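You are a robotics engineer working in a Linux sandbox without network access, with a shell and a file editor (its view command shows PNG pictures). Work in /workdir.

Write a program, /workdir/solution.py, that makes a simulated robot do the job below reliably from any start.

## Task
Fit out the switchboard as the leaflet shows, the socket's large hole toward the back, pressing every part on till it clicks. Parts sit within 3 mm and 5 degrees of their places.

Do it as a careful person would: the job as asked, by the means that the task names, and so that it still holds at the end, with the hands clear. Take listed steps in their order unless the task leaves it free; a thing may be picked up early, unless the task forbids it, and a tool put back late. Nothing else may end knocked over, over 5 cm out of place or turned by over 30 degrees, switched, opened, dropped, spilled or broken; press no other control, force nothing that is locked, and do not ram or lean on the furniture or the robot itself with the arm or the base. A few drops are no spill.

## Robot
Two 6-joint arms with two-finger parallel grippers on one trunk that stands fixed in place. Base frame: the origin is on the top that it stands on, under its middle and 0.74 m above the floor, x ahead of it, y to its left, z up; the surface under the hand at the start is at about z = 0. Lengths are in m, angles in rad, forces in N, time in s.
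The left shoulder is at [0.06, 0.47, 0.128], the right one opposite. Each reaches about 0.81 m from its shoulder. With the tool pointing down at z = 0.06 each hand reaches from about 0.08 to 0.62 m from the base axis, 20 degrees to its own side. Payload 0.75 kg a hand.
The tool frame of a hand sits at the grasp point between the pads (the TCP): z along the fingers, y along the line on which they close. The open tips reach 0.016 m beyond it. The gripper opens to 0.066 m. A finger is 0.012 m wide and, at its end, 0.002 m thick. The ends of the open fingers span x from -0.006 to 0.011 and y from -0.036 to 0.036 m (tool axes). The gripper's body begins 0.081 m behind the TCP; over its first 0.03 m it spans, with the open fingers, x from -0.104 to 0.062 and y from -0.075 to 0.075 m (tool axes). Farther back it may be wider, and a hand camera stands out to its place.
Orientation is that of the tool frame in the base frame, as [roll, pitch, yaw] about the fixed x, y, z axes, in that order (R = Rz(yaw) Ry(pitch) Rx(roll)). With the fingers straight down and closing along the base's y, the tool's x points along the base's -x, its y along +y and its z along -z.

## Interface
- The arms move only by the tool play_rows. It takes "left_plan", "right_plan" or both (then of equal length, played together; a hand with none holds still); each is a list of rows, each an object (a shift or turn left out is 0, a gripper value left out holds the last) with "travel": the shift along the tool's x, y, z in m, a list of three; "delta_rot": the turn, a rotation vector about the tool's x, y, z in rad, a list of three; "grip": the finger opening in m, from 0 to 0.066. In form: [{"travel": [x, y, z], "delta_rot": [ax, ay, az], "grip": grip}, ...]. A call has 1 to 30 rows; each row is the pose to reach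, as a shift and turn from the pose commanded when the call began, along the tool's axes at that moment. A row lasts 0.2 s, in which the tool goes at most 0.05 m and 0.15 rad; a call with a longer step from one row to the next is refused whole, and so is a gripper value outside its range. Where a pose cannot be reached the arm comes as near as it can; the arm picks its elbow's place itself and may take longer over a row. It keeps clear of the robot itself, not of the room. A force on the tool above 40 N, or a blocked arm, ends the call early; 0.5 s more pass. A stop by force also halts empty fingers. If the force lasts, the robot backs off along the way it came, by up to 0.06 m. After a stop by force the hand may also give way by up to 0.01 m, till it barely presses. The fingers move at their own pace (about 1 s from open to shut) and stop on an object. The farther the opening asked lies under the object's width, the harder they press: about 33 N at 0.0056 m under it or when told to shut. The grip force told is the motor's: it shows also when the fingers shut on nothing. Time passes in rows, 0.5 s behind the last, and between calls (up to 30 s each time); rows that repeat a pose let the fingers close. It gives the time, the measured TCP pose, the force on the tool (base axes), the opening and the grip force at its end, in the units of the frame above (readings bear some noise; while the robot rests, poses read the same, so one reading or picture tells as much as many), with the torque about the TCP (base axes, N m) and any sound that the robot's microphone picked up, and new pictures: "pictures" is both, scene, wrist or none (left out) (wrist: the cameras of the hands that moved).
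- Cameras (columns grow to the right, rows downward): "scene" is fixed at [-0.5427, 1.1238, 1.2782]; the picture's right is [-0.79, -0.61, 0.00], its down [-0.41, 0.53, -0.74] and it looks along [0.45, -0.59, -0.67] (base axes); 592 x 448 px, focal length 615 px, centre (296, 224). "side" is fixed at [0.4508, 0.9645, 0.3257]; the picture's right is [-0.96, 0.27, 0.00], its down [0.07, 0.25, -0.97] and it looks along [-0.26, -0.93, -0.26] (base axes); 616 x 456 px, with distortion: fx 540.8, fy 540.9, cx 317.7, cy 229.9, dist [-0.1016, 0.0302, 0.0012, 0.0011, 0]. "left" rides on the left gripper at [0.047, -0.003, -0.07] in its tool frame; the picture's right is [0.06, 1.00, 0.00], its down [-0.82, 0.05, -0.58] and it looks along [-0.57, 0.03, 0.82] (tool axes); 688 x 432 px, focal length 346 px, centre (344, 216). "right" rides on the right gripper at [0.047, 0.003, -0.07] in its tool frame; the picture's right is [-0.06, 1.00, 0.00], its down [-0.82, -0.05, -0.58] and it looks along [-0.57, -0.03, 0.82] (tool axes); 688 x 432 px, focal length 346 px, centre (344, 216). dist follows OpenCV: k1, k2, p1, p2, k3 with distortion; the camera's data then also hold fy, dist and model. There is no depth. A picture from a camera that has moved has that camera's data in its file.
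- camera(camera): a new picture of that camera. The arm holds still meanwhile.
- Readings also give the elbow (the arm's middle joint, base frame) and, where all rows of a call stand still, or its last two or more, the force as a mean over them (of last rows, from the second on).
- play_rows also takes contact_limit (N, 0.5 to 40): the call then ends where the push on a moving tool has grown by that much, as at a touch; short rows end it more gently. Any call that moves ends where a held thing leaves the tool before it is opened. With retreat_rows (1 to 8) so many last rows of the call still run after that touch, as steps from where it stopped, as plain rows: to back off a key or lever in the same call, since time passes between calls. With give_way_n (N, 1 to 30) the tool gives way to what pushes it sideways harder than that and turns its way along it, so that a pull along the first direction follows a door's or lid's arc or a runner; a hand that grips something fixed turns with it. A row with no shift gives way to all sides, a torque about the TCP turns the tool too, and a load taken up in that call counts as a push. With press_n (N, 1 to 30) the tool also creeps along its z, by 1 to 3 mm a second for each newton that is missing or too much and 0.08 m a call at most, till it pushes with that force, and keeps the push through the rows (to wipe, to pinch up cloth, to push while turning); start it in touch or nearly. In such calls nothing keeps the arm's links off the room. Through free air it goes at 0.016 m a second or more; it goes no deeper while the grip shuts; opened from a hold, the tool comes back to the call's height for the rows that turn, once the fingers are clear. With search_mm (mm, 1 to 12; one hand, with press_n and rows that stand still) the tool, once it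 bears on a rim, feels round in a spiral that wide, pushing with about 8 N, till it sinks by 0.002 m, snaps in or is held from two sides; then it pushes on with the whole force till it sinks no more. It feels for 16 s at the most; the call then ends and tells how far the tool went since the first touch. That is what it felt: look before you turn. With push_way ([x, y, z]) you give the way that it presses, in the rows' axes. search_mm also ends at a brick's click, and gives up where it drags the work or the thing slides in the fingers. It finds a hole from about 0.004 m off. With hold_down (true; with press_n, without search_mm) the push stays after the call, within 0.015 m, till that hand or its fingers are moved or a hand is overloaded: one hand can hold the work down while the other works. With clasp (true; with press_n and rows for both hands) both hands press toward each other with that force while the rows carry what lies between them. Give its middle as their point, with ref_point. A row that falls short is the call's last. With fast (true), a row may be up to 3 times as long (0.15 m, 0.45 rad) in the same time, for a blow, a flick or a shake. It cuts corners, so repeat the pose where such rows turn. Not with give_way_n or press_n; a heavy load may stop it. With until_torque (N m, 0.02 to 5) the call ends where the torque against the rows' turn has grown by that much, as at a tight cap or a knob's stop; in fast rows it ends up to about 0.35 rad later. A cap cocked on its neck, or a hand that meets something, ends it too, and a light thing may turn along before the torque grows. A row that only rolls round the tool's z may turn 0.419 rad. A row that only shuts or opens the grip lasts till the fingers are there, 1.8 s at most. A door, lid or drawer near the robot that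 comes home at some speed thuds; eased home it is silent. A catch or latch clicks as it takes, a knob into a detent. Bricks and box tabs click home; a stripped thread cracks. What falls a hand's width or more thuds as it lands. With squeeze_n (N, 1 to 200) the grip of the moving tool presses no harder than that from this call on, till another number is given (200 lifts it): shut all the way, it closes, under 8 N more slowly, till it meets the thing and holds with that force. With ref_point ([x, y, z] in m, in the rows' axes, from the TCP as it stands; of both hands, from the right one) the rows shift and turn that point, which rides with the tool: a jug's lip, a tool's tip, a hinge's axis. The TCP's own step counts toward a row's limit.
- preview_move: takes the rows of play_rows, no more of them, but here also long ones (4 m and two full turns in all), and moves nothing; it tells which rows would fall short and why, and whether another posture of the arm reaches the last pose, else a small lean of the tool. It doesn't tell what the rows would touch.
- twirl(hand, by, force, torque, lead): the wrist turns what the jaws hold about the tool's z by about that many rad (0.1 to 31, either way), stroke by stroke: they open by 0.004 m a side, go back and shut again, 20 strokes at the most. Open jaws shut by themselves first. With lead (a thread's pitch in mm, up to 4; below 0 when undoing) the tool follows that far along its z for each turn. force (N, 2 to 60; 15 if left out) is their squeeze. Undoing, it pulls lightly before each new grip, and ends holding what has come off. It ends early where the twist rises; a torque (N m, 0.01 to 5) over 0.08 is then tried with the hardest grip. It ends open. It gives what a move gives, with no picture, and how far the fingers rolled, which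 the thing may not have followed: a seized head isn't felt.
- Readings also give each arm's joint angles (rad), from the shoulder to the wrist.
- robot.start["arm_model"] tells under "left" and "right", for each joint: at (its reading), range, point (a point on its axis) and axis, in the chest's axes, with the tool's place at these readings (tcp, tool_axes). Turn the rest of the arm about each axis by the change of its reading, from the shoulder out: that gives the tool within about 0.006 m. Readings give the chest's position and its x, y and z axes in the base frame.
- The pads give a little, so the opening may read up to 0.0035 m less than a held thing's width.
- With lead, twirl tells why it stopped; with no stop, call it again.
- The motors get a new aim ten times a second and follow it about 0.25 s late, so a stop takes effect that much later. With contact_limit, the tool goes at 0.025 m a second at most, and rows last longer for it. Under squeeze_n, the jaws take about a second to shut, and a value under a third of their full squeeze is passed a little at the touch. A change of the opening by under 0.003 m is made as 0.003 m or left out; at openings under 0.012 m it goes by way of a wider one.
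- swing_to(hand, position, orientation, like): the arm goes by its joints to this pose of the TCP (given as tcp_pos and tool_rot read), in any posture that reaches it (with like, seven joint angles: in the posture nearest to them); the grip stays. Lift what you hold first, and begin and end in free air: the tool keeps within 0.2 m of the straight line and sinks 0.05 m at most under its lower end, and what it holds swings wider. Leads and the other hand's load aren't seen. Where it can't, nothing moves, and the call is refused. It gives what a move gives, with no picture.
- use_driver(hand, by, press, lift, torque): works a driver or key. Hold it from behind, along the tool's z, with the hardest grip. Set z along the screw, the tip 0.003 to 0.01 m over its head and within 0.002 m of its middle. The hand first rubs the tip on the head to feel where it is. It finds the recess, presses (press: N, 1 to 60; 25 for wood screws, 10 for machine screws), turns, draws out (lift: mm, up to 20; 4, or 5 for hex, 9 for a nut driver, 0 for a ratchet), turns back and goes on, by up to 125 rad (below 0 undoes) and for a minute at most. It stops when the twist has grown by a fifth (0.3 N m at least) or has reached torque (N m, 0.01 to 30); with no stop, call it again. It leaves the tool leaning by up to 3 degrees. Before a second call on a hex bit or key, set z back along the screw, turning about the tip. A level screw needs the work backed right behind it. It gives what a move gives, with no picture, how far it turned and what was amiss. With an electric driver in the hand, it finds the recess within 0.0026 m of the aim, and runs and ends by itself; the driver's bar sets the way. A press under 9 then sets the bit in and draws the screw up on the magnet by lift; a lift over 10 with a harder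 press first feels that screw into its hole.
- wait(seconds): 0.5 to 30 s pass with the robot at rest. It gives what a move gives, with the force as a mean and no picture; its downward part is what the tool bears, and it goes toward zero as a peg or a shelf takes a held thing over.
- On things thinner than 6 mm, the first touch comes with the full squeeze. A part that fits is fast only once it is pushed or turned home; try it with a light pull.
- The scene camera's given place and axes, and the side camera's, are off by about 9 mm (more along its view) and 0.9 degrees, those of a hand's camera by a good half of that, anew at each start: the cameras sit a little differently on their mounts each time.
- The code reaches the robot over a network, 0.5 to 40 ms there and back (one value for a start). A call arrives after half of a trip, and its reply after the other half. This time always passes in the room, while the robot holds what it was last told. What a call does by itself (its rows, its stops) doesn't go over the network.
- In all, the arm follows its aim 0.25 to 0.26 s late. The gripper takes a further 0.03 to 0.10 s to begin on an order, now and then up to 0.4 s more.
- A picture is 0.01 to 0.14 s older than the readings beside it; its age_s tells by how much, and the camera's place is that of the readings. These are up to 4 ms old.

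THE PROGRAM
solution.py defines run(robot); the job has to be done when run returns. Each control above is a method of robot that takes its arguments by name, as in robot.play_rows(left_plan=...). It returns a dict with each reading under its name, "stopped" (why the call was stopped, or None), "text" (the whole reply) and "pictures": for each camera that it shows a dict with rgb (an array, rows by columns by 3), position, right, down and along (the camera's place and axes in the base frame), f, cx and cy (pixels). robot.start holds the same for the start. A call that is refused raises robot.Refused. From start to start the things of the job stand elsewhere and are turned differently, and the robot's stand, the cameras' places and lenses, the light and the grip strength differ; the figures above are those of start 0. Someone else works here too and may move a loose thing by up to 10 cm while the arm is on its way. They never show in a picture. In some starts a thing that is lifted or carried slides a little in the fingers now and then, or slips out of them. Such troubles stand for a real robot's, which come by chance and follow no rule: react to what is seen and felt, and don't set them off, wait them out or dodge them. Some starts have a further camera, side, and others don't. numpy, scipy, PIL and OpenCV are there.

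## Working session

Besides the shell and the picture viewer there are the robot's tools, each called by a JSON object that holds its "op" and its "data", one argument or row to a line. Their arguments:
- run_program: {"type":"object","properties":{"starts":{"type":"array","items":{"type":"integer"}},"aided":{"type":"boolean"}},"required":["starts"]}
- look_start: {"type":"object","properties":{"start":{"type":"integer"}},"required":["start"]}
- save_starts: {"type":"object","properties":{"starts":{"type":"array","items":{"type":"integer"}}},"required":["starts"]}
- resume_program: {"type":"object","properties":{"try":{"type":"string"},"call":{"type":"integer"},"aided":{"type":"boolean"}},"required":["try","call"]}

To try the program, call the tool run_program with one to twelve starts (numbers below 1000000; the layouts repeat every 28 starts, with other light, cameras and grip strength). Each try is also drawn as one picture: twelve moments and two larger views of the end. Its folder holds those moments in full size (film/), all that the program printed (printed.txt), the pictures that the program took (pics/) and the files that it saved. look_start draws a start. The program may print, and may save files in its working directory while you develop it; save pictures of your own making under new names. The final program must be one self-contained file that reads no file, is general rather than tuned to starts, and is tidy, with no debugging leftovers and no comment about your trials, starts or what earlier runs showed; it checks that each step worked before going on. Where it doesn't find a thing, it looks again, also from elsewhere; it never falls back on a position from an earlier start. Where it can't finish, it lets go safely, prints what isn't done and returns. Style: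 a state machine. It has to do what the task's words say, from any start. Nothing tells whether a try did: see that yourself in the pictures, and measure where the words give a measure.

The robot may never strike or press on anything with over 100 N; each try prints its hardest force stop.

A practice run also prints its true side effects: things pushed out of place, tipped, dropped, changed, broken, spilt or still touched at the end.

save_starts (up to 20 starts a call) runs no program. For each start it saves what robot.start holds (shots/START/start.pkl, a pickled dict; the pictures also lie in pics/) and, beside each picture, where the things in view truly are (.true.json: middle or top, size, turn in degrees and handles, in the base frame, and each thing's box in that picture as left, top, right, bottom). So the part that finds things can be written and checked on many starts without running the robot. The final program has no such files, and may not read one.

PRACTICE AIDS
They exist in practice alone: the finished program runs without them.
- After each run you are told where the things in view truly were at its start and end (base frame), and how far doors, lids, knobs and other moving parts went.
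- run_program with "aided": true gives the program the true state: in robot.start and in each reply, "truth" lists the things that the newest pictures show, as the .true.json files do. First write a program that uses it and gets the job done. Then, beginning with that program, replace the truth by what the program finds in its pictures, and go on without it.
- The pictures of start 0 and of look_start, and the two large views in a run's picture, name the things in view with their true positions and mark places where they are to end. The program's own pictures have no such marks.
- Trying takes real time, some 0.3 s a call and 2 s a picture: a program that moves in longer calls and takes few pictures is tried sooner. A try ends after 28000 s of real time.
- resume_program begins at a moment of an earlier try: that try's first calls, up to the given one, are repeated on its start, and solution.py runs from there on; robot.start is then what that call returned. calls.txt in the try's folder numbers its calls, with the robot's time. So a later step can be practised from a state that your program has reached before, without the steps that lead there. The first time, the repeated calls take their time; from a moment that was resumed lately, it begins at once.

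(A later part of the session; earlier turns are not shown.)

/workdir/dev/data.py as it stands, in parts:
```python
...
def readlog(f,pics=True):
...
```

```bash
cd /workdir/dev/src; cat 40_model.py 50_arm.py
```

```text
# ---------------------------------------------------------------- the arm's geometry

LINKS = ((-Z, (0, 0, 0)), (Y, (60, 0, 300)), (Y, (0, 0, 300)), (-Z, (0, 0, 0)), (Y, (0, 0, 0)), (-Z, (0, 0, 200)))
WIDE = 66.0   # the gripper's full opening
TIP = 16.8    # how far the fingertips reach beyond the TCP
# Three edges of a finger in the tool frame, y counted from the finger's inner face, and their outward side.
FINGER_EDGES = (((6.03, -0.11, 16.84), (-1.6, -0.17, 16.77), (0, -1, 1)),
                ((8.32, 2.18, 16.0), (15.56, 17.92, -20.0), (1, 0, 1)),
                ((-1.6, -0.17, 16.77), (-22.38, 5.67, -40.0), (0, -1, 0)))
HAND_BODY = np.vstack([lattice((*low, 12), (*high, 12), pitch) for low, high, pitch in (
    ((-24, -75, -105), (24, 75, -60), 25), ((-106, -28, -150), (-20, 28, -95), 30),
    ((20, -25, -110), (64, 25, -72), 25), ((-35, -35, -230), (35, 35, -140), 45))])


def link_frames(shoulder, q):
    """The frames of the six joints and of the tool."""
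    frames, T = [], pose(shoulder)
    for (axis, link), angle in zip(LINKS, q):
        frames.append(T @ turn(axis * angle))
        T = frames[-1] @ pose(link)
    return frames + [T]


def joints_for(shoulder, T):
    """The joint angles, elbow up, for a tool pose; None if it is out of reach."""
    x, y, z = (T[:3, 3] - 200 * T[:3, 2] - shoulder).tolist()
    out, upper, bend = math.hypot(x, y), math.hypot(60, 300), math.atan2(60, 300)
    cosine = (upper ** 2 + out ** 2 + z ** 2 - 300 ** 2) / (2 * upper * math.hypot(out, z))
    if abs(cosine) > 1:
        return None
    way, lean = math.atan2(y, x), math.atan2(out, z) - math.acos(cosine)
    fore = math.atan2(out - upper * math.sin(lean), z - upper * math.cos(lean))
    a, b, c, d = math.cos(way), math.sin(way), math.cos(fore), math.sin(fore)
    R = np.dot(((a * c, b * c, -d), (-b, a, 0), (a * d, b * d, c)), T[:3, :3]).tolist()
    return np.array([-way, lean - bend, fore - lean + bend, -math.atan2(R[1][2], R[0][2]),
                     math.acos(min(max(R[2][2], -1), 1)), -math.atan2(R[2][1], -R[2][0])])


def gravity_torques(q):
    """Roughly what the arm's own weight puts on each joint, in N m."""
    frames = link_frames((0, 0, 0), q)
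    at = np.array([T[:3, 3] for T in frames]) / 1000
    masses = (((at[1] + at[2]) / 2, 0.8, 2), ((at[2] + at[4]) / 2, 0.7, 3), (0.55 * at[4] + 0.45 * at[6], 0.7, 6))
    axes = np.array([T[:3, :3] @ axis for T, (axis, _) in zip(frames, LINKS)])
    return sum(9.81 * kg * (np.cross(Z, centre - at[:6]) * axes).sum(1) * (np.arange(6) < joints)
               for centre, kg, joints in masses)


def finger_edges(opening):
    return [(np.array(a) * (1, side, 1) + Y * side * opening / 2, np.array(b) * (1, side, 1) + Y * side * opening / 2,
             np.array(out) * (1, side, 1)) for side in (-1, 1) for a, b, out in FINGER_EDGES]


def cover_fingers(view, tool, opening):
    finger = ((8.5, 0, 17), (-2, -0.3, 17), (-26, 6.5, -50), (8.5, 3, 17), (15.6, 18, -20), (0, 40, -40))
    behind = ((15.6, 18, -20), (-26, 6.5, -50), (15.6, 120, -20), (-26, 120, -50))
    for side, outline in itertools.product((-1, 1), (finger, behind)):
        view.cover(carry(tool, np.array(outline) * (1, side, 1) + Y * side * opening / 2))


def find_mount(pictures, openings, mount, cast):
    """The camera's true pose on the hand, told by where the pictures show the fingers."""
    views = [View(picture, np.eye(4), cast) for picture in pictures]
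    fingers, tool = Shape(), inv(mount)
    for a, b, out in finger_edges(np.mean(openings)):
        a, b = carry(tool, np.array([a, b]))
        fingers.lines.append((a, b, unit(-a), tool[:3, :3] @ out, 0.0, 'black', True))
    points, normals, _ = edge_spots(fingers, np.eye(4), views[0], 12)
    shifts = np.array(list(itertools.product(np.arange(-15, 15.1), np.arange(-15, 15.1), range(-24, 25, 3))))
    pixels = views[0].pixels(points + shifts[:, None])
    light = np.log(np.mean([cv2.blur(view.rgb.max(2), (3, 3)) for view in views], axis=0) + 12)
    inside, outside = (ndimage.map_coordinates(light, (pixels + k * normals).T[::-1], order=0, mode='nearest')
                       for k in (-4, 4))
    T = pose(shifts[np.clip(outside - inside, -1, 0.8).sum(0).argmax()])
    T, met = fit_edges(fingers, T, views, (5, 5, 5, 0.6, 0.6, 0.6), 8)
    return mount @ inv(T), met


USUAL_ERRORS = np.array([0, 0, 0, 0, 0, 0, 0.3, 2.5, 4]) / 1000


def misreading(q, errors):
    """How far the joints truly are from their readings: errors[:6], and a sag of errors[6:] per N m."""
    return errors[:6] + np.r_[0, errors[6:9], errors[8], 0] * gravity_torques(q)


def true_tool(shoulder, q, errors):
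    return link_frames(shoulder, q + misreading(q, errors))[-1]


def find_joint_errors(shoulders, sightings):
    """Each arm's errors under which all sightings (arm's number, joint angles, box in the tool frame)
    show one level box. Gives them with the worst disagreement left; above 3 it is not to be trusted."""
    spread = np.array([20, 10, 15, 50, 30, 40, 1, 2, 2]) / 1000

    def misses(x):
        box, errors = pose((x[0], x[1], BOX_HEIGHT), rot(Z * x[2])), x[3:].reshape(-1, 9)
        seen = np.array([gap(box, true_tool(shoulders[k], q, errors[k]) @ T) for k, q, T in sightings])
        return np.r_[(seen * (1, 1, 1, 150, 150, 150)).ravel() / 0.4, ((errors - USUAL_ERRORS) / spread).ravel()]

    k, q, T = sightings[0]
    first = true_tool(shoulders[k], q, USUAL_ERRORS) @ T
    fit = least_squares(misses, np.r_[first[:2, 3], heading(first), np.tile(USUAL_ERRORS, len(shoulders))], x_scale='jac')
    return fit.x[3:].reshape(-1, 9), abs(fit.fun).max() / 2


@cache
def hand_points(opening):
    """Points all over the hand, in the tool frame; a fourth column holds the margin that each needs."""
    points = []
    for z in (TIP, 12, 6, -2, -10, -20, -32, -45):
        back, front, thick, margin = (np.interp(z, (-45, -20, TIP), values) for values in
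                                      ((-24, -15, -1.6), (24, 15.6, 7.5), (28, 18, 2.4), (8, 4, 0)))
        for x, y in lattice((back, opening / 2), (front, opening / 2 + thick), 12):
            points += [(x, y, z, margin), (x, -y, z, margin)]
    return np.vstack([points, HAND_BODY])


# ---------------------------------------------------------------- one arm

class Trouble(Exception):
    """A step did not work out."""


def down(yaw, pitch=0.0):
    """Tool axes with the fingers down; a pitch turns the hand camera toward straight down."""
    return rot(Z * yaw) @ rot(Y * (np.pi + pitch))


def joint_lag(q):
    """How far a command has to lead each joint to hold it, and how much more to move it."""
    torque = gravity_torques(q)
    return (-np.array([0, 2.9, 3.2, 5, 5, 0]) * torque / 1000,
            np.array([2.5, 3.5 + 1.75 * abs(torque[1]), 8.5, 4, 5, 3.5]) / 1000)


class Arm:
    """Moves one arm to true poses in spite of its misreading, sagging and sticking joints.
    It keeps the joint angles as read (q) and as commanded (aim)."""

    def __init__(self, robot, name):
        start = robot.start
        self.robot, self.name = robot, name
        self.shoulder = (np.array(start['arm_model'][name]['point'][1]) + start['chest position']) * 1000
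        self.side = 1 if name == 'left' else -1
        self.errors = USUAL_ERRORS
        self.clicked = False
        self.note(start)
        self.aim = self.q
        picture = start['pictures'][name]
        axes = Rotation.from_matrix(np.array([picture[key] for key in ('right', 'down', 'along')]).T).as_matrix()
        self.mount = inv(self.as_read(self.q)) @ pose(np.array(picture['position']) * 1000, axes)
        self.cast = colour_cast([picture])

    def note(self, reply):
        axes = Rotation.from_euler('xyz', reply[self.name + '_tool_rot']).as_matrix()
        q = joints_for(self.shoulder, pose(np.array(reply[self.name + '_tcp_pos']) * 1000, axes))
        self.q = self.q if q is None else q
        self.opening = reply[self.name + '_opening'] * 1000
        self.force = np.array(reply[self.name + '_wrist_force'])
        self.clicked |= any(sound in str(reply.get('heard')) for sound in ('snap', 'click'))
        if reply.get('heard'): log('   heard', reply['heard'])  # dev

    def as_read(self, q):
        return link_frames(self.shoulder, q)[-1]

    def tool_at(self, q):
        return true_tool(self.shoulder, q, self.errors)

    @property
    def tool(self):
        return self.tool_at(self.q)

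    def bearing(self, point):
        return np.arctan2(point[1] - self.shoulder[1], point[0] - self.shoulder[0])

    def room(self, q):
        """How far a posture is from the joints' limits, and from swinging the elbow out beside the robot."""
        q = q.tolist()
        overhang = -300 * math.sin(q[1]) * math.sin(q[0]) * self.side + 46 * abs(math.cos(q[0]))
        return min((128 - overhang) / 150, 2 * (1.2 - q[1]), (q[2] - 0.35) / 2, 1.9 - abs(q[3]),
                   q[4] - 0.3, 2.18 - q[4], 3.0 - abs(q[5]))

    def room_at(self, T):
        q = joints_for(self.shoulder, T)
        return -1 if q is None else self.room(q - self.errors[:6])

    def joints(self, T):
        """The joint readings at which the tool truly is at T."""
        if self.room_at(T) < -0.02:
            raise Trouble(f'the {self.name} arm does not reach there')
        q = joints_for(self.shoulder, T)
        return q - misreading(q, self.errors)

    def drawn_in(self, q, share):
        """A posture on the way from q to one with the hand upright, high and at an easy distance."""
        easy = joints_for(self.shoulder, pose(self.shoulder + (300, 0, 110), down(0)))
        return q + share * (np.r_[q[0], easy[1:5], q[5]] - q)

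    def route(self, start, end, pace=30):
        """Joint angles from start to end, about `pace` mm apart, the tool's height changing evenly."""
        first, last = self.as_read(start), self.as_read(end)
        swing = abs(end - start)
        count = int(max(swing @ (600, 600, 500, 200, 200, 0) / 50, np.linalg.norm(gap(first, last)[:3]) / pace,
                        (swing[[0, 3, 4, 5]].sum() + abs((end - start)[1:3].sum())) / 0.125)) + 1
        steps = []
        for share in np.arange(1, count + 1) / count:
            q = start + (end - start) * share
            T = self.as_read(q)
            T[2, 3] = first[2, 3] + (last[2, 3] - first[2, 3]) * share
            level = joints_for(self.shoulder, T)
            steps.append(q if level is None or level[2] < 0.35 or self.room(level) < min(self.room(q), 0) else level)
        return steps

    def play(self, aims, grip=None):
        """Commands these joint angles, with rows in between where they lie far apart."""
        poses = [self.as_read(self.aim)]
        for aim in aims:
            step = gap(poses[-1], self.as_read(aim))
            count = int(max(np.linalg.norm(step[:3]) / 48, np.linalg.norm(step[3:]) / 0.145)) + 1
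            poses += [moved(poses[-1], *(step * (k + 1) / count).reshape(2, 3)) for k in range(count)]
        fingers = {} if grip is None else {'grip': min(grip, WIDE) / 1000}
        for first in range(0, len(poses) - 1, 30):
            steps = [inv(poses[first]) @ T for T in poses[first + 1:first + 31]]
            rows = [{'travel': (T[:3, 3] / 1000).tolist(), 'delta_rot': rotvec(T[:3, :3]).tolist(), **fingers}
                    for T in steps]
            reply = self.robot.play_rows(**{self.name + '_plan': rows})
            self.note(reply)
            if reply['stopped'] or 'out of reach' in reply['text']:
                log('   STOP', reply['stopped'], reply['text'][:400])  # dev
                self.aim = self.q
                raise Trouble(f'the {self.name} arm was stopped')
        self.aim = aims[-1]

    def follow(self, path, grip=None):
        """Leads the joints along a path, each command ahead of it by what the joint lags."""
        hold, slip = joint_lag(self.q)
        aims, reached, lead = [], self.q, np.clip(self.aim - self.q - hold, -2 * slip, 2 * slip)
        for q in path:
            hold, slip = joint_lag(q)
            way = np.sign(q - reached) * (abs(q - reached) > 0.0012)
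            stiff = (way * lead > slip) & (abs(q - self.q) < 0.015)
            lead, reached = np.where((way == 0) | stiff, lead, way * slip), np.where(way == 0, reached, q)
            aims.append(reached + hold + lead)
        before = (self.q, self.aim)  # dev
        self.play(aims + aims[-1:], grip)
        moves(self.name, *before, path, aims, self.q)  # dev

    def go(self, T, within=np.inf, pace=30, grip=None):
        """Moves the tool to a pose nearby, and corrects it a few times if it isn't within so many mm."""
        for _ in range(4):
            self.follow(self.route(self.q, self.joints(T), pace), grip)
            miss = gap(self.tool, T)
            if np.linalg.norm(miss * (1, 1, 0.4, 0, 0, 0)) < within:
                break

    def rise(self, height, pace=15):
        """Straight up as far as the arm can, to that much at most."""
        for share in (1, 0.75, 0.5, 0.25):
            if self.room_at(moved(self.tool, Z * height * share)) > -0.02:
                return self.go(moved(self.tool, Z * height * share), pace=pace)

    def push(self, shift):
        """Shifts the command alone: against something, each mm gives about 1.3 N."""
        aim = joints_for(self.shoulder, moved(self.as_read(self.aim), shift))
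        if aim is None:
            raise Trouble(f'the {self.name} arm does not reach there')
        self.play([aim] * 2)

    @property
    def strain(self):
        """How far the command lies below the tool, beyond what it takes to move it."""
        return self.as_read(self.q + joint_lag(self.q)[0])[2, 3] - self.as_read(self.aim)[2, 3]

    def relax(self):
        self.play([self.q + joint_lag(self.q)[0]] * 2)

    def grip(self, opening):
        self.play([self.aim] * 2, opening)

    def reset_aim(self):
        """Makes the commanded pose known again; the hand has to be in free air."""
        aim = self.q + joint_lag(self.q)[0]
        T = self.as_read(aim)
        self.note(self.robot.swing_to(hand=self.name, position=(T[:3, 3] / 1000).tolist(),
                                      orientation=Rotation.from_matrix(T[:3, :3]).as_euler('xyz').tolist()))
        self.aim = aim

    def picture(self):
        return self.robot.camera(camera=self.name)['pictures'][self.name]

    def view(self):
        view = View(self.picture(), self.tool @ self.mount, self.cast)
        cover_fingers(view, self.tool, self.opening)
        return view

    def viewpoints(self, point, distance, yaw, pitch):
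        """Tool poses whose camera has a point at that distance, clear of the fingers; the nearest
        to the given yaw and pitch first."""
        changes = itertools.product(range(-180, 180, 15), range(-40, 41, 5))
        for more_yaw, more_pitch in sorted(changes, key=lambda c: np.hypot(c[0] / 3, c[1])):
            axes = down(yaw + more_yaw * DEG, pitch + more_pitch * DEG)
            T = pose(point - axes @ (self.mount[:3, 3] + distance * (rot(-Y * 18 * DEG) @ Z)), axes)
            if self.room_at(T) > 0.03:
                yield T
```

```bash
cd /workdir/dev/src; cat 60_bench.py 70_plan.py; cat ../rec.py ../build.py ../lib.py ../data.py
```

```text
# ---------------------------------------------------------------- the table and what is on it

CELL = 5
MAP = np.dstack([*np.mgrid[0:621:CELL, -620:621:CELL], np.full((125, 249), 3)])   # points on the table
GROUND_HEIGHTS = (0, 6)   # of the table, and of the boards on it
SHEET = Shape().block(rect(100, 420, 50), 0, 282, 'white')   # the leaflet's stand, from the middle of its foot
SHEET_LEAN = turn(Y * 20 * DEG)
BREADTH = 600             # the hands stay within this of the robot's middle


class Obstacles:
    """Tells how near the hand comes to shapes at their poses, to the table and to the robot's own body."""

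    def __init__(self, things, pillars):
        blocks = [(T @ pose((low + high) / 2), (high - low) / 2) for shape, T in things for low, high in shape.bounds]
        self.poses, self.halves = (np.array(column) for column in zip(*blocks))
        self.spans = (abs(self.poses[:, :3, :3]) * self.halves[:, None]).sum(2)
        self.pillars = pillars

    def distances(self, points):
        """From each point to the nearest thing; beyond 40 mm it is not told exactly."""
        middles = self.poses[:, :3, 3]
        near = ((middles - self.spans < points.max(0) + 40) & (middles + self.spans > points.min(0) - 40)).all(1)
        local = (points - middles[near, None]) @ self.poses[near, :3, :3]
        x, y, z = points.T
        return np.min([(abs(local) - self.halves[near, None]).max(2).min(0, initial=40), BREADTH - abs(y),
                       *(np.maximum(np.hypot(x - a, y - b) - radius, z - top) for a, b, radius, top in self.pillars)], 0)

    def clearance(self, tool, points):
        """The least distance that the points (in the tool frame) keep beyond their margins."""
        world, margins = carry(tool, points[:, :3]), points[:, 3]
        return (np.minimum(self.distances(world), world[:, 2] + 4 - margins / 3) - margins).min()


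class Bench:
    """What is known of the box, the loose parts, the leaflet and the bare ground between them."""

    def __init__(self, shoulders):
        self.pillars = [(0, 0, 35, 500)] + [(x, y, 88, 170) for x, y, _ in shoulders]
        self.box = pose((270, 0, BOX_HEIGHT), rot(-Z * np.pi / 2))   # where the search for it begins
        self.sheet = pose((390, 0, 0)) @ SHEET_LEAN                  # kept clear of until it is seen
        self.done = []
        self.loose = []
        self.fallen = set()   # kinds that may lie in any way
        self.ground = np.full((2, *MAP.shape[:2]), np.nan)

    @property
    def board(self):
        return board(tuple(self.done))

    @property
    def level_box(self):
        return pose((*self.box[:2, 3], BOX_HEIGHT), rot(Z * heading(self.box)))

    @property
    def missing(self):
        return [kind for step, (kind, _) in enumerate(LEAFLET) if step not in self.done]

    @property
    def ways(self):
        return ways_to_lie(self.missing, self.fallen)

    def obstacles(self, parts=True, but=None):
        loose = [(SHAPES[part.kind], part.T) for part in self.loose if parts and part is not but]
        return Obstacles([(self.board, self.level_box), (SHEET, self.sheet)] + loose, self.pillars)

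    def map_ground(self, view):
        points = MAP.reshape(-1, 3)
        pixels = view.pixels(points)
        seen = view.sees(pixels) & (np.linalg.norm(points - view.camera[:3, 3], axis=1) < 480)
        columns, rows = pixels[seen].round().astype(int).T
        new, known = view.likeness[:2, rows, columns], self.ground.reshape(2, -1)
        known[:, seen] = np.where(np.isnan(known[:, seen]), new, (known[:, seen] + new) / 2)

    def find_sheet(self):
        """Finds the leaflet as the long straight-edged patch that hides the table behind the box."""
        bare, best = np.nan_to_num(self.ground.sum(0) - 0.5).astype(np.float32), 0.1
        around = np.dstack(np.mgrid[-260:261:CELL, -260:261:CELL])
        for yaw in np.arange(-24, 25, 2) * DEG:
            x, y = (around @ rot(Z * yaw)[:2, :2]).transpose(2, 0, 1)
            weights = ((abs(x) < 40) & (abs(y) < 240)) * np.where((x > 0) & (abs(y) < 210), -1, 1)
            scores = cv2.filter2D(bare, -1, (weights / abs(weights).sum()).astype(np.float32),
                                  borderType=cv2.BORDER_CONSTANT) * (MAP[..., 0] > 330)
            if scores.max() > best:
                best, (x, y, _) = scores.max(), MAP.reshape(-1, 3)[scores.argmax()]
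                self.sheet = pose((x, y, 0), rot(Z * yaw)) @ SHEET_LEAN
        log('   sheet', self.sheet[:2, 3], heading(self.sheet) / DEG, best)  # dev

    def masked(self, view):
        """The view with the box, the leaflet and the robot's feet left out."""
        view.cover_shape(self.board, self.level_box)
        view.cover(carry(self.sheet, raised(rect(1, 430), 0, 150)))
        for x, y, radius, _ in self.pillars:
            view.cover(raised(disc(2 * radius + 20, x, y), 0, 10))
            view.cover(raised(disc(radius + 35, x, y), 0, 120))
        return view

    def take_stock(self, views, centre=None, radius=np.inf):
        """Brings the list of loose parts up to date, as far as the views show the table round a point."""
        fixed = self.obstacles(parts=False)

        def within(point):
            on_table = 20 < point[0] < 540 and fixed.distances(raised(point[None], 10))[0] > 3
            return on_table and (centre is None or apart(point, centre) < radius)

        def gone(part):
            pieces = SHAPES[part.kind].bounds
            for view in views:
                pixels = view.pixels(carry(part.T, np.vstack([lattice(*piece, 8) for piece in pieces])))
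                columns, rows = pixels[view.sees(pixels)].round().astype(int).T
                if len(rows) > 0.6 * len(pixels) and view.ground[rows, columns].mean() > 0.7:
                    return True
            return False

        found = [part for view in views for part in find_parts(view, self.ways, within)]
        self.loose = distinct(found + [part for part in self.loose if not gone(part)])

    def free_places(self, but):
        """Points on flat, bare ground, each with how far that reaches round it; the roomiest first."""
        points = MAP.reshape(-1, 3) * (1, 1, 3)
        clear = (self.obstacles(but=but).distances(points) > 3).reshape(MAP.shape[:2])
        bare = [ndimage.median_filter(np.nan_to_num(ground), 3) > 0.55 for ground in self.ground]
        rooms = np.array([ndimage.distance_transform_edt(np.pad(one & clear, 1))[1:-1, 1:-1] * CELL for one in bare])
        room = rooms.max(0) * (MAP[..., 0] > 90) * (MAP[..., 0] < 390) * (abs(MAP[..., 1]) < 420)
        for x, y, _, _ in self.pillars[1:]:
            room *= np.hypot(MAP[..., 0] - x, MAP[..., 1] - y) > 240
        places = []
        while room.max() >= 35 and len(places) < 14:
            at = np.unravel_index(room.argmax(), room.shape)
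            places.append((np.array([*MAP[at][:2], GROUND_HEIGHTS[rooms[:, at[0], at[1]].argmax()]]), room[at]))
            room[np.linalg.norm(MAP - MAP[at], axis=2) < 65] = 0
        return places


# ---------------------------------------------------------------- choosing grips

@dataclass
class Grasp:
    T: np.ndarray     # the tool in the part's frame
    width: float
    cost: float       # how poor a hold it is
    seating: float    # and how poor for seating the part


def seating_cost(kind, T):
    """A part is seated with the fingers at its ends and the hand nearly straight over it."""
    lean = np.arccos(np.clip(-T[2, 2], -1, 1))
    return (lean / (12 * DEG)) ** 2 if lean < 27 * DEG and (kind == 'knob' or abs(T[1, 1]) > 0.9) else np.inf


@cache
def grasps_for(kind):
    """The grips on a part's face piece, from all sides; in need, also from face to back."""
    shape = SHAPES[kind]
    low, high = shape.bounds[0 if kind in ('knob', 'frame') else 1]
    level, grasps = high[2] / 2, []
    if kind == 'knob':
        ways = [(pose(Z * level, rot(Z * spin * DEG)), shape.size[1], 0) for spin in range(0, 180, 30)]
    else:
        ways = [(pose(Z * level), shape.size[1], 0)]
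    if kind not in ('knob', 'frame'):
        ways += [(pose(Z * level, rot(Z * np.pi / 2)), shape.size[0], 3),
                 (pose(shape.middle, rot(X * np.pi / 2)), shape.size[2], 6)]
    for (centre, width, cost), flip, pitch in itertools.product(ways, (0, np.pi), np.arange(-180, 180, 7.5) * DEG):
        depth = 0.4 * level - 3 * abs(np.sin(pitch)) if abs(pitch) < 27 * DEG and not cost else 4.0
        T = centre @ pose(axes=down(flip, pitch)) @ pose((-2.2, 0, depth - TIP))
        grasps.append(Grasp(T, width, cost, seating_cost(kind, T)))
    return grasps


def clamped(hold, grasp):
    """A part's pose in the tool frame once the fingers have centred and squared it."""
    ideal = inv(grasp.T)
    miss = gap(ideal, hold)
    return moved(ideal, miss[:3] * (1, 0, 1), miss[3:] * (0, 1, 0))


def turns_alike(kind):
    """The turns about its face's normal after which a part looks the same."""
    return np.arange(0, 360, {'socket': 360, 'knob': 15}.get(kind, 180)) * DEG


class Planner:
    """Finds the cheapest series of moves that takes a part to its seat. Where one move can't do it,
    the part is set down on the way: to stand it up, to turn it, or for the other hand."""

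    EXTRA_MOVE = 12

    def __init__(self, bench, arms, part, step, shunned):
        self.bench, self.arms, self.part, self.shunned = bench, arms, part, shunned
        self.grasps = grasps_for(part.kind)
        self.pointing = np.array([grasp.T[:3, 2] for grasp in self.grasps])
        self.obstacles = bench.obstacles(but=part)
        self.seats = [spun(bench.level_box @ LEAFLET[step][1], angle) for angle in turns_alike(part.kind)]

    def cost(self, arm, T, grasp):
        """What it costs to have the hand at a part that stands at T."""
        tool = T @ grasp.T
        if -tool[2, 2] < np.cos(56 * DEG) or apart(T[:, 3], arm.shoulder) > 740:
            return np.inf
        room = min(arm.room_at(tool), arm.room_at(moved(tool, Z * 45)) + 0.02)
        clear = self.obstacles.clearance(tool, hand_points(grasp.width + 6)) if room > 0.03 else -np.inf
        if clear < -1.5:
            return np.inf
        failures = sum(name == arm.name and np.linalg.norm(gap(tool, other) * (1, 1, 1, 100, 100, 100)) < 30
                       for name, other in self.shunned)
        return (np.arccos(min(-tool[2, 2], 1)) / (30 * DEG)) ** 2 + 0.3 / room + 5 * np.exp(-clear / 3) + 5 * failures

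    def costs(self, T):
        costs = np.full((len(self.arms), len(self.grasps)), np.inf)
        for k in np.flatnonzero(self.pointing @ T[2, :3] < -0.5):
            costs[:, k] = [self.cost(arm, T, self.grasps[k]) + self.grasps[k].cost for arm in self.arms]
        return costs

    def seating(self, arm, grasp):
        """The cost of seating the part out of this grip, and the way round to do it."""
        if np.isinf(grasp.seating):
            return np.inf, None
        return min(((self.cost(arm, T, grasp) + grasp.seating, T) for T in self.seats), key=lambda way: way[0])

    @cached_property
    def finishing(self):
        return np.array([[self.seating(arm, grasp)[0] for grasp in self.grasps] for arm in self.arms])

    @cached_property
    def stages(self):
        """Poses to set the part down in, the costs of all grips there, and the cost from there to the end."""
        kind = self.part.kind
        shape, rests = SHAPES[kind], [np.eye(3)]
        if tilt(self.part.T) > 45 * DEG and kind != 'frame':
            rests.append(rot(Y * (90 if kind in ('knob', 'carrier') else 84) * DEG))
        poses = []
        for (place, room), rest in itertools.product(self.bench.free_places(self.part), rests):
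            for yaw in range(0, 30 if kind == 'knob' and rest[2, 2] > 0.9 else 360, 30):
                R = rot(Z * yaw * DEG) @ rest
                if room > np.linalg.norm(shape.size[:2]) / 2 * (0.7 if kind == 'frame' else 1) + 8:
                    poses.append(pose(place - np.r_[R[:2] @ shape.middle, (shape.corners @ R[2]).min()], R))
        costs = np.array([self.costs(T) for T in poses]).reshape(-1, *self.finishing.shape)
        onward = self.finishing
        for _ in range(3):
            rest = (costs + onward).min((1, 2), initial=np.inf) + self.EXTRA_MOVE
            onward = np.minimum(self.finishing, (costs + rest[:, None, None]).min(0, initial=np.inf))
        return poses, onward, rest

    def first_grip(self):
        """The arm and the grasp to begin with."""
        here = self.costs(self.part.T)
        total = here + self.finishing
        if total.min() > self.EXTRA_MOVE + 6:
            total = here + self.stages[1]
        if np.isinf(total.min()):
            raise Trouble(f'no grip on the {self.part.kind} leads to its place')
        arm, grasp = np.unravel_index(total.argmin(), total.shape)
        log('   plan cost %.1f (here %.1f, direct %.1f)' % (total.min(), here[arm, grasp], (here + self.finishing).min()))  # dev
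        return self.arms[arm], self.grasps[grasp]

    def destination(self, arm, grasp, may_seat=True):
        """Where to take the part that is held like this, and whether that is its seat."""
        cost, seat = self.seating(arm, grasp) if may_seat else (np.inf, None)
        if cost > self.EXTRA_MOVE + 3:
            poses, _, rest = self.stages
            totals = [self.cost(arm, T, grasp) + min(onward, 1000) for T, onward in zip(poses, rest)]
            if min(totals, default=np.inf) < cost:
                return poses[np.argmin(totals)], False
        if np.isinf(cost):
            raise Trouble(f'there is no place to take the {self.part.kind} to')
        return seat, True




# ---- development only ----
import pickle, time, traceback, os, copy
UNITS = np.array([1, 1, 1, 57.3, 57.3, 57.3])
NAMES={'red main switch':'main','white switch module':'switch','green bell push':'bell','orange neon indicator':'neon','black fuse base':'base','grey fan regulator':'regulator','three pin socket module':'socket','black regulator knob':'knob','china fuse carrier':'carrier','gold cover frame':'frame'}
RESUME = None
STOP_AT = None
class Recorder:
    def __init__(s, robot):
        s._r = robot; s.start = robot.start; s.Refused = robot.Refused; s.last = robot.start; s.seen = robot.start.get('truth', [])
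        s._f = open('log.pkl', 'wb'); s.n = 0; s.base = 0; s.put('start', {}, robot.start)
    def put(s, name, k, r):
        r = dict(r)
        if 'pictures' in r: r['pictures'] = {c: {**p, 'rgb': cv2.imencode('.png', p['rgb'])[1]} for c, p in r['pictures'].items() if c in ('left', 'right')}
        r['wall'] = time.time(); r['call'] = s.base + s.n; pickle.dump((name, k, r), s._f); s._f.flush(); s.n += 1
    def __getattr__(s, name):
        def call(**k):
            r = getattr(s._r, name)(**k)
            if name != 'preview_move': s.put(name, k, r); s.last = r
            if r.get('truth'): s.seen = r['truth']
            return r
        return call
_log = None
def log(*a):
    global _log
    if _log is None: _log = open('notes.txt', 'w'); np.set_printoptions(suppress=True, linewidth=200, precision=1)
    _print('[%d]' % (REC.base + REC.n - 1), *a, file=_log, flush=True)
_print = print
def truth(part):
    c = [t for t in REC.seen if t['name'] in NAMES]
    if not c: return ''
    t = min(c, key=lambda t: np.linalg.norm(np.array(t['centre']) * 1e3 - part.middle))
    return '| true %s %s t%d y%d' % (NAMES[t['name']], np.array(t['centre']) * 1e3 - part.middle, t['tilt'], t['yaw'])
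T0 = time.time()
def checkpoint(f, state):
    log('==', state.name, f.step, LEAFLET[f.step][0], f.arm.name, 't=%.0f wall=%.0f' % (REC.last.get('t', 0), time.time() - T0))
    os.makedirs('states', exist_ok=True)
    d = {k: v for k, v in vars(f).items() if k not in ('robot', 'arms', 'arm', 'bench', 'part', 'planner', 'grasp')}
    pickle.dump(dict(state=state.name, f=d, arms=[{k: v for k, v in vars(a).items() if k != 'robot'} for a in f.arms], arm=f.arms.index(f.arm),
        bench={k: v for k, v in vars(f.bench).items() if k != 'loose'}, loose=[vars(p) for p in f.bench.loose], part=f.part and vars(f.part),
        index=f.bench.loose.index(f.part) if f.part in f.bench.loose else None, grasp=f.grasp and vars(f.grasp)), open('states/%d_%s.pkl' % (REC.base + REC.n - 1, state.name), 'wb'))
    if STOP_AT and STOP_AT(f, state): raise KeyboardInterrupt
def restore(robot, path):
    d = pickle.load(open(path, 'rb')); f = Fitter.__new__(Fitter); f.robot = robot; vars(f).update(d['f']); f.arms = []
    for v in d['arms']: a = Arm.__new__(Arm); vars(a).update(v); a.robot = robot; f.arms.append(a)
    f.arm = f.arms[d['arm']]; f.bench = Bench([a.shoulder for a in f.arms]); vars(f.bench).update(d['bench']); f.bench.loose = [Sighting(**v) for v in d['loose']]
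    f.part = f.bench.loose[d['index']] if d['index'] is not None else d['part'] and Sighting(**d['part']); f.grasp = d['grasp'] and Grasp(**d['grasp'])
    f.planner = f.part and Planner(f.bench, f.arms, f.part, f.step, f.shunned)
    return f, State[d['state']]
def run(robot):
    global REC
    REC = Recorder(robot)
    try:
        if RESUME:
            REC.base = int(os.path.basename(RESUME).split('_')[0]); f, state = restore(REC, RESUME); resumed(f, state)
        else: main(REC)
    except KeyboardInterrupt: pass
    except Exception:
        log(traceback.format_exc()); print(traceback.format_exc()[-600:])
def resumed(f, state): f.run(state)
def moves(*a):
    with open('moves.pkl', 'ab') as f: pickle.dump((REC.base + REC.n - 1, *a), f)
import sys,glob
s=''.join(open(f).read() for f in sorted(glob.glob('/workdir/dev/src/*.py')))
if len(sys.argv)>1: s=s.replace('def run(robot)','def main(robot)')+open('/workdir/dev/rec.py').read()+''.join(open('/workdir/dev/'+f).read() for f in sys.argv[1:] if f!='dev')
else: s=''.join(l for l in s.splitlines(True) if not l.rstrip().endswith('# dev')).rstrip()+'\n'
compile(s,'solution.py','exec')
open('/workdir/solution.py','w').write(s)
import glob,os,pickle,sys,time
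def log(*a): pass
_d=os.path.dirname(os.path.abspath(__file__))
for _f in sorted(glob.glob(_d+'/src/*.py')): exec(compile(open(_f).read(),_f,'exec'),globals())
np.set_printoptions(suppress=True,linewidth=200,precision=2)
def draw(view,items,sc=2,im=None):
    if im is None:
        im=view.rgb[:,:,::-1].copy();im[view.blind>0]=im[view.blind>0]*.6+(40,0,40)
        im=cv2.resize(im.astype(np.uint8),None,fx=sc,fy=sc,interpolation=cv2.INTER_CUBIC)
    for S,T,txt in items:
        P=edge_spots(S,T,view,2)[0]
        for q in view.pixels(P): cv2.circle(im,tuple(((q+.5)*sc-.5).round().astype(int)),0,(255,0,255),-1)
        if txt: cv2.putText(im,txt,tuple((view.pixels(T[:3,3])*sc+(-30,-14*sc)).astype(int)),0,.45,(0,255,255),1)
    return im
def grid(ims,cols,out='/tmp/a.png'):
    h=max(i.shape[0] for i in ims);w=max(i.shape[1] for i in ims)
    ims=[cv2.copyMakeBorder(i,0,h-i.shape[0],0,w-i.shape[1],0) for i in ims]
    while len(ims)%cols: ims.append(np.zeros_like(ims[0]))
    cv2.imwrite(out,np.vstack([np.hstack(ims[i:i+cols]) for i in range(0,len(ims),cols)]))
NAMES={'red main switch':'main','white switch module':'switch','green bell push':'bell','orange neon indicator':'neon','black fuse base':'base','grey fan regulator':'regulator','three pin socket module':'socket','black regulator knob':'knob','china fuse carrier':'carrier','gold cover frame':'frame'}

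BOX=board(())
from lib import *
def campose(p): return pose(np.array(p['position'])*1e3,Rotation.from_matrix(np.array([p['right'],p['down'],p['along']]).T).as_matrix())
def toolpose(r,h): return pose(np.array(r[h+'_tcp_pos'])*1e3,Rotation.from_euler('xyz',r[h+'_tool_rot']).as_matrix())
def shoulder(st,h): return (np.array(st['arm_model'][h]['point'][1])+st['chest position'])*1e3
def boxtruth(st):
    b=[t for t in st['truth'] if t['name']=='switchboard box'][0]
    return pose(np.array(b['centre'])*1e3+(0,0,19),rot([0,0,np.radians(b['yaw'])]))
def views(sel=None):
    CAL=pickle.load(open('/tmp/cal.pkl','rb'));cur=None
    for (f,h),(sh,M,cast,e,S) in CAL.items():
        if f!=cur: log=pickle.load(open(f,'rb'));cur=f
        st=log[0][2];W=boxtruth(st);G=np.eye(4)
        if S:
            B=true_tool(sh,S[0][0],e)@S[0][1];a=np.arctan2(*(W[:3,3]-sh)[1::-1])-np.arctan2(*(B[:3,3]-sh)[1::-1])
            e=e.copy();e[0]-=a
        for i,(n,k,r) in enumerate(log):
            if h not in r.get('pictures',{}) or i==0 or r[h+'_opening']<.06 or ('21' in f and i>54) or (sel and not sel(f,h,i)): continue
            tool=true_tool(sh,joints_for(sh,toolpose(r,h)),e);v=View(r['pictures'][h],tool@M,cast);cover_fingers(v,tool,r[h+'_opening']*1e3)
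            v.tag=f'{f[12:-8]}{h[0]}{i}';v.truth=[t for t in r.get('truth',[]) if t['name'] in NAMES];v.box=W;v.tool=tool;v.cal=bool(S)
            yield v
def mkview(o):
    v=View(dict(rgb=o['rgb'],f=345.9,cx=344,cy=216),o['cam'],o['cast']);v.blind=o['blind'].astype(np.uint8);return v
def crop(v,S,T,txt='',n=250):
    u=v.pixels(carry(T,S.corners));c=(u.min(0)+u.max(0))/2;k=n/(np.ptp(u,axis=0).max()*1.2)
    M=np.array([[k,0,n/2-k*c[0]],[0,k,n/2-k*c[1]]]);im=cv2.warpAffine((255*(v.rgb[:,:,::-1]/255)**.75).astype(np.uint8),M,(n,n),flags=cv2.INTER_CUBIC)
    P=edge_spots(S,T,v,4/k)[0]
    for q in v.pixels(P)@M[:,:2].T+M[:,2]: cv2.circle(im,tuple(q.round().astype(int)),0,(255,0,255),-1)
    cv2.putText(im,txt,(2,12),0,.42,(0,255,255));return im
def rundir(r): return sorted(glob.glob('/workdir/runs/%s*'%r),key=len)[0]
def readlog(f,pics=True):
    out=[]
    with open(f if f.endswith('.pkl') else rundir(f)+'/log.pkl','rb') as h:
        while True:
            try: n,k,r=pickle.load(h)
            except (EOFError,pickle.UnpicklingError): return out
            if pics:
                for p in r.get('pictures',{}).values(): p['rgb']=cv2.imdecode(p['rgb'],1)
            out.append((n,k,r))

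def state(run,call):
    """The latest checkpoint at or before a call."""
    d=rundir(run);fs=sorted(glob.glob(d+'/states/*.pkl'),key=lambda f:(int(os.path.basename(f).split('_')[0]),os.path.getmtime(f)))
    return pickle.load(open([f for f in fs if int(os.path.basename(f).split('_')[0])<=call][-1],'rb'))
_logs={}
def getlog(run):
    if run not in _logs: _logs[run]={r['call']:(n,k,r) for n,k,r in readlog(run,False)}
    return _logs[run]
def reading(run,call):
    L=getlog(run)
    while 'left_tcp_pos' not in L[call][2]: call-=1
    return L[call][2]
def getview(run,call,after=True):
    n,k,r=getlog(run)[call];h=k['camera'];s=state(run,call);a=Arm.__new__(Arm);vars(a).update(s['arms'][h=='right']);a.note(reading(run,call))
    p=dict(r['pictures'][h]);p['rgb']=cv2.imdecode(p['rgb'],1);a.picture=lambda:p;v=a.view();v.arm=a;v.s=s;v.truth=r.get('truth');return v
```

```bash
cd /workdir/dev; cat ds.py q17.py; ls -la /tmp/*.pkl; for s in 4 8 21 15 1 10; do grep "==" ../runs/018_start$s/notes.txt | tail -1; done; grep "==" ../runs/016_start2/notes.txt | tail -1; grep "==" ../runs/017_start2/notes.txt | tail -1
```

```text
from data import *
import re
def build(runs):
    out=[]
    for run in runs:
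        d=rundir(run);st=None;role=None
        for line in open(d+'/notes.txt'):
            m=re.match(r'\[(\d+)\]\s+(\S+) ?(\S*)',line)
            if not m: continue
            c,w,w2=int(m[1]),m[2],m[3]
            if w=='==': st=w2;continue
            if w not in('examine','second','hold','seated','close'): continue
            if w=='close' and out and out[-1]['call']==c and out[-1]['run']==run: continue
            w='examine' if w=='close' else w
            v=getview(run,c);fs=sorted((int(os.path.basename(f).split('_')[0]),os.path.getmtime(f),f) for f in glob.glob(d+'/states/*.pkl'))
            s=pickle.load(open([f for n,_,f in fs if n<c][-1],'rb'));later=[f for n,_,f in fs if n>=c]
            if not later or s['part'] is None: continue
            s2=pickle.load(open(later[0],'rb'))
            out.append(dict(run=run,call=c,role=w if w!='hold' else 'hold_'+st,png=getlog(run)[c][2]['pictures'][v.arm.name]['rgb'],pic={k:getlog(run)[c][2]['pictures'][v.arm.name][k] for k in('f','cx','cy')},
              camera=v.camera,cast=v.cast,tool=v.arm.tool,opening=v.arm.opening,truth=[t for t in v.truth or [] if t['name'] in NAMES or 'box' in t['name']],s=s,s2=s2,hand=v.arm.name))
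        _logs.clear()
    return out
from data import _logs
def V(o):
    v=View(dict(rgb=cv2.imdecode(o['png'],1),**o['pic']),o['camera'],o['cast']);cover_fingers(v,o['tool'],o['opening']);return v
def bench_of(s):
    b=Bench([a['shoulder'] for a in s['arms']]);vars(b).update(s['bench']);b.loose=[Sighting(**p) for p in s['loose']];return b
def true_of(o,point):
    c=[t for t in o['truth'] if t['name'] in NAMES]
    if not c: return None
    t=min(c,key=lambda t:np.linalg.norm(np.array(t['centre'])*1e3-point));return dict(t,kind=NAMES[t['name']],c=np.array(t['centre'])*1e3)
if __name__=='__main__':
    D=build(sys.argv[2:]);pickle.dump(D,open(sys.argv[1],'wb'))
    import collections;print(collections.Counter(o['role'] for o in D))
from ds import *
D=pickle.load(open('/tmp/d18.pkl','rb'));U=np.array([1,1,1,57.3,57.3,57.3])
def first(v,o,S,H):
    R=o['tool'][:3,:3];T0=o['tool']@H;F=[];c=carry(T0,Z*4)
    for a in (-12,0,12):
        T=pose(c)@turn(R[:,1]*a*DEG)@pose(-c)@T0
        for sc,T,met in edge_fits(S,T,[v],(2,.4,1.5,.25,4,.25),14,R): F.append((explained(S,T,v)*met,met,T))
    return max(F,key=lambda f:f[0])
out=[];ref=None
for o in D:
    s=o['s'];k=s['part']['kind'];S=SHAPES[k]
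    if o['role']=='hold_CARRY':
        ref=None;H=clamped(s['f']['hold'],Grasp(**s['grasp']));T0=o['tool']@H;t=true_of(o,carry(T0,S.middle))
        if t is None or t['kind']!=k or t['tilt']>2 or tilt(T0)>.5: continue
        e,met,T=first(V(o),o,S,H)
        if tilt(T)<2*DEG: ref=(inv(o['tool'])@T,o,e,met);cnt=0
    elif o['role'] in('hold_ALIGN','hold_INSERT') and ref:
        cnt+=1
        if cnt<=6: out.append((ref,o,cnt))
pickle.dump(out,open('/tmp/later.pkl','wb'));print(len(out))
for (H,o0,e0,m0),o,cnt in out:
    s=o['s'];k=s['part']['kind'];S=SHAPES[k];v=V(o);b=bench_of(s);v.screens=[(b.board,b.box)];R=o['tool'][:3,:3];T0=o['tool']@H
    _,T1,m1=settle_on_edges(S,T0,[v],np.diag(1/np.array([.03,.03,.03,.001,.001,.001])**2),T0);e1=explained(S,T0,v)
    e,met,T=first(v,o,S,H);t=true_of(o,carry(T0,S.middle))
    d=gap(H,inv(o['tool'])@T)*U
    if cnt>2 or abs(d).max()>.8 or m1<.75: print(o['run'][4:],o['call'],cnt,k.ljust(9),np.round(d,1),'first %.2f %.0f same %.2f %.0f best %.2f gain %.2f'%(m0,e0,m1,e1*m1,met,e/(e1*m1)),'tilt %.1f %.1f true %d'%(tilt(T0)/DEG,tilt(T)/DEG,t['tilt']))
-rw-r--r-- 1 agent agent 110608565 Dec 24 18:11 /tmp/boxviews.pkl
-rw-r--r-- 1 agent agent     27890 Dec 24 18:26 /tmp/cal.pkl
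-rw-r--r-- 1 agent agent 261677653 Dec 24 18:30 /tmp/close.pkl
-rw-r--r-- 1 agent agent 254542769 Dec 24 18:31 /tmp/close2.pkl
-rw-r--r-- 1 agent agent   2928373 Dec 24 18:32 /tmp/col.pkl
-rw-r--r-- 1 agent agent 901418745 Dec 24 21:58 /tmp/d18.pkl
-rw-r--r-- 1 agent agent    587807 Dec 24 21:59 /tmp/ex0.pkl
-rw-r--r-- 1 agent agent    620914 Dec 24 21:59 /tmp/ex1.pkl
-rw-r--r-- 1 agent agent      3737 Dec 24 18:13 /tmp/fing.pkl
-rw-r--r-- 1 agent agent   2933854 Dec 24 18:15 /tmp/kobs.pkl
-rw-r--r-- 1 agent agent    453993 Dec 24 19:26 /tmp/lag.pkl
-rw-r--r-- 1 agent agent 191750582 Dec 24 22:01 /tmp/later.pkl
-rw-r--r-- 1 agent agent     69928 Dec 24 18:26 /tmp/truths.pkl
[208] == FINISH 0 main left t=375 wall=347
[482] == FINISH 3 switch left t=0 wall=839
[338] == FINISH 4 regulator right t=728 wall=590
[1545] == FINISH 8 switch left t=0 wall=3462
[597] == FINISH 8 switch right t=0 wall=1011
[610] == FINISH 7 switch right t=0 wall=1009
[687] == FINISH 11 carrier left t=1188 wall=1132
[685] == FINISH 13 frame left t=0 wall=908
```

```bash
cd /workdir/dev; cat > w1.py <<'E'
from data import *
for run in sys.argv[1:]:
    L=readlog(run,False); tot={}
    for (n0,k0,r0),(n,k,r) in zip(L,L[1:]):
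        key=n+(str(min(len(next(iter(k.values()))),30)//5*5) if n=='play_rows' else '')
        a=tot.setdefault(key,[0,0,0]); a[0]+=1; a[1]+=r['wall']-r0['wall']
        a[2]+= len(next(iter(k.values()))) if n=='play_rows' else 0
    print(run,{k:(v[0],round(v[1]),v[2]) for k,v in sorted(tot.items())})
E
python3 w1.py 016_start2 018_start4 018_start8
```

```text
016_start2 {'camera': (172, 107, 0), 'play_rows0': (310, 386, 898), 'play_rows10': (38, 130, 452), 'play_rows15': (31, 104, 519), 'play_rows20': (23, 82, 489), 'play_rows25': (14, 66, 380), 'play_rows30': (21, 119, 630), 'play_rows5': (74, 142, 464), 'swing_to': (6, 4, 0)}
018_start4 {'camera': (55, 37, 0), 'play_rows0': (67, 73, 201), 'play_rows10': (17, 75, 206), 'play_rows15': (10, 26, 159), 'play_rows20': (8, 37, 170), 'play_rows25': (3, 9, 76), 'play_rows30': (8, 41, 240), 'play_rows5': (32, 52, 230), 'swing_to': (15, 9, 0)}
018_start8 {'camera': (126, 80, 0), 'play_rows0': (156, 157, 439), 'play_rows10': (21, 79, 247), 'play_rows15': (22, 63, 374), 'play_rows20': (24, 90, 514), 'play_rows25': (11, 53, 294), 'play_rows30': (37, 190, 1110), 'play_rows5': (67, 121, 461), 'swing_to': (21, 11, 0)}
```

```bash
cd /workdir/runs; grep -hE "peck|push|heard|== PRESS" 016_start2/notes.txt | head -70 | cut -c1-150
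```

```text
[83]    peck [-0. -0.] [ 0.6  0.  10. ] from [ 1.1  0.7 16.3  0.   0.1  0. ] [ 0.3 -1.2  2.8]
[83] == PRESS 0 main left t=187 wall=180
[85]    push [0.6 0.1 4. ] strain 13.9 [-1.8  1.5 10. ]
[86]    push [0.8 0.4 2.3] strain 15.2 [-1.9  1.9 16.4]
[87]    push [0.8 0.4 2.1] strain 18.1 [-3.4  5.3 18.5]
[88]    heard snap
[88]    push [ 0.8  0.2 -1.3] strain 17.7 [-2.1  4.1 18.2]
[153]    peck [ 0. -0.] [-0.1  0.4 11.1] from [ 0.3 -0.9 16.   0.   0.2  0. ] [-0.8 -0.9  5. ]
[153] == PRESS 1 base right t=337 wall=311
[155]    push [-0.   0.5  4.7] strain 19.4 [-1.2 -1.  14.2]
[156]    push [-0.   0.5  4.2] strain 21.9 [-1.1 -2.3 16.1]
[157]    heard snap
[157]    push [-0.1  0.4  0.4] strain 21.0 [-1.8 -3.3 14.4]
[183]    peck [-0.  0.] [-0.   0.2 10.5] from [-0.6 -0.3 17.5 -0.3  0.  -0.1] [-1.3  1.6  4.6]
[183] == PRESS 2 neon left t=385 wall=354
[185]    push [-0.1  0.5  4.2] strain 15.8 [-1.9  2.4 12.7]
[186]    push [-0.3  0.2  3.4] strain 17.9 [-1.1  2.3 15. ]
[187]    push [-0.2  0.2  0.4] strain 17.9 [-1.3  4.8 12.2]
[188]    heard snap
[188]    push [-0.2  0.4 -1. ] strain 19.5 [-3.3  4.6 18.5]
[214]    peck [0. 0.] [ 0.4 -0.2 10.1] from [ 0.2 -1.  15.1 -0.1 -0.2 -0.1] [ 1.3 -0.2  6.3]
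[214] == PRESS 3 switch right t=434 wall=401
[216]    push [0.1 0.2 3.8] strain 17.7 [-0.5 -2.6 12.4]
[217]    push [0.4 0.3 2.9] strain 19.8 [-1.2 -2.7 18.1]
[218]    heard snap
[218]    push [ 0.5  0.3 -0.9] strain 19.0 [-1.6 -2.5 15.6]
[242]    peck [ 0. -0.] [ 1.1  0.3 13.2] from [ 0.  -0.7 18.9 -0.3  0.1 -0. ] [-3.6 -5.4 10.5]
[248]    peck [-0.1 -0.2] [-0.3 -0.2  9. ] from [-0.9  0.4 16.8  0.1  0.1  0.2] [0.7 1.5 1. ]
[248] == PRESS 4 regulator right t=483 wall=442
[250]    push [-0.7  0.   0.2] strain 10.9 [0.  1.3 6.2]
[251]    push [-0.7  0.2 -0. ] strain 13.7 [-1.7 -1.  12.4]
[252]    push [-0.8  0.2 -0.4] strain 16.4 [-0.7 -0.6 15.8]
[253]    heard snap
[253]    push [-0.6  0.1 -1.3] strain 18.5 [-1.8 -2.1 17.5]
[294]    peck [-0.  0.] [-0.2  0.2  8.5] from [-0.8 -0.8 16.4  0.2  0.2  0.1] [ 0.3 -0.6  2. ]
[294] == PRESS 5 socket left t=557 wall=499
[296]    push [-0.2  0.4  1.6] strain 11.4 [-1.2 -1.2  9.1]
[297]    push [0.2 0.5 1. ] strain 13.8 [-0.6  1.3 15.6]
[298]    heard snap
[298]    push [-0.2  0.1 -0. ] strain 15.8 [-2.9  4.4 18. ]
[357]    peck [0. 0.] [0.4 0.4 9.9] from [-0.5 -1.2 16.4 -0.2 -0.1 -0. ] [0.  0.7 5.2]
[357] == PRESS 6 switch left t=672 wall=598
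[359]    push [0.3 0.6 4.2] strain 15.0 [-0.4  1.4 11.3]
[360]    push [0.3 0.7 3.3] strain 17.1 [-1.3  3.2 13.5]
[361]    push [0.5 0.5 2.2] strain 19.0 [-1.5  4.4 18.3]
[362]    heard snap
[362]    push [ 0.5  0.6 -1.3] strain 18.5 [-1.2  2.9 19.2]
[385]    peck [-0.  0.] [0.6 0.2 9.3] from [ 0.7  0.1 16.5 -0.  -0.1  0.1] [ 1.8 -2.8  5.2]
[385] == PRESS 7 switch left t=706 wall=630
[387]    push [0.4 0.4 4. ] strain 14.9 [ 0.1  1.6 11.7]
[388]    push [0.6 0.6 2.9] strain 16.8 [-2.6  7.9 12.2]
[389]    push [0.6 0.6 2.8] strain 19.7 [-3.   7.5 14.8]
[390]    heard snap
[390]    push [ 0.7  0.4 -1.1] strain 18.8 [-0.9  4.9 16. ]
[438]    peck [-0.  0.] [-0.8  0.2 13. ] from [ 0.9 -0.  17.   0.  -0.1 -0. ] [-0.2 -0.5 13. ]
[444]    peck [-0.1 -0.2] [-0.2  0.2 10.9] from [-0.9 -0.1 17.3 -0.1 -0.   0.3] [ 0.  -1.   3.4]
[444] == PRESS 8 switch right t=799 wall=714
[446]    push [0.  0.5 4.5] strain 15.2 [-2.1 -3.5 10.6]
[447]    push [-0.   0.4  3.4] strain 17.1 [-0.9 -1.7 16.1]
[448]    heard snap
[448]    push [-0.1  0.4 -0.6] strain 16.1 [-1.3 -3.3 13.4]
[509]    peck [-0.  0.] [ 0.   1.9 14.5] from [ 1.6 -0.5 16.5  0.  -0.2  0.2] [-0.8 -1.3 15.9]
[515]    peck [0.1 0.2] [-0.5  0.1 13.1] from [ 1.3 -0.1 16.3  0.  -0.2 -0.2] [ 0.2 -1.6 12.8]
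[521]    peck [-0.   0.3] [-0.1 -0.2 10. ] from [ 0.2 -0.3 16.5 -0.  -0.   0.3] [-0.4 -2.3  5.7]
[521] == PRESS 9 bell right t=943 wall=855
[523]    push [-0.1  0.1  4.1] strain 14.1 [-2.4 -6.2 11.5]
[524]    push [-0.1  0.1  3.6] strain 16.6 [-2.2 -5.6 15.2]
[525]    heard snap
[525]    push [-0.3  0.1 -0.6] strain 15.3 [-1.1 -4.4 15.3]
[582]    peck [0. 0.] [0.3 0.1 2.7] from [-1.2 -1.5  7.8 -0.1  0.2  0.1] [-0.7 -0.9  3.3]
```

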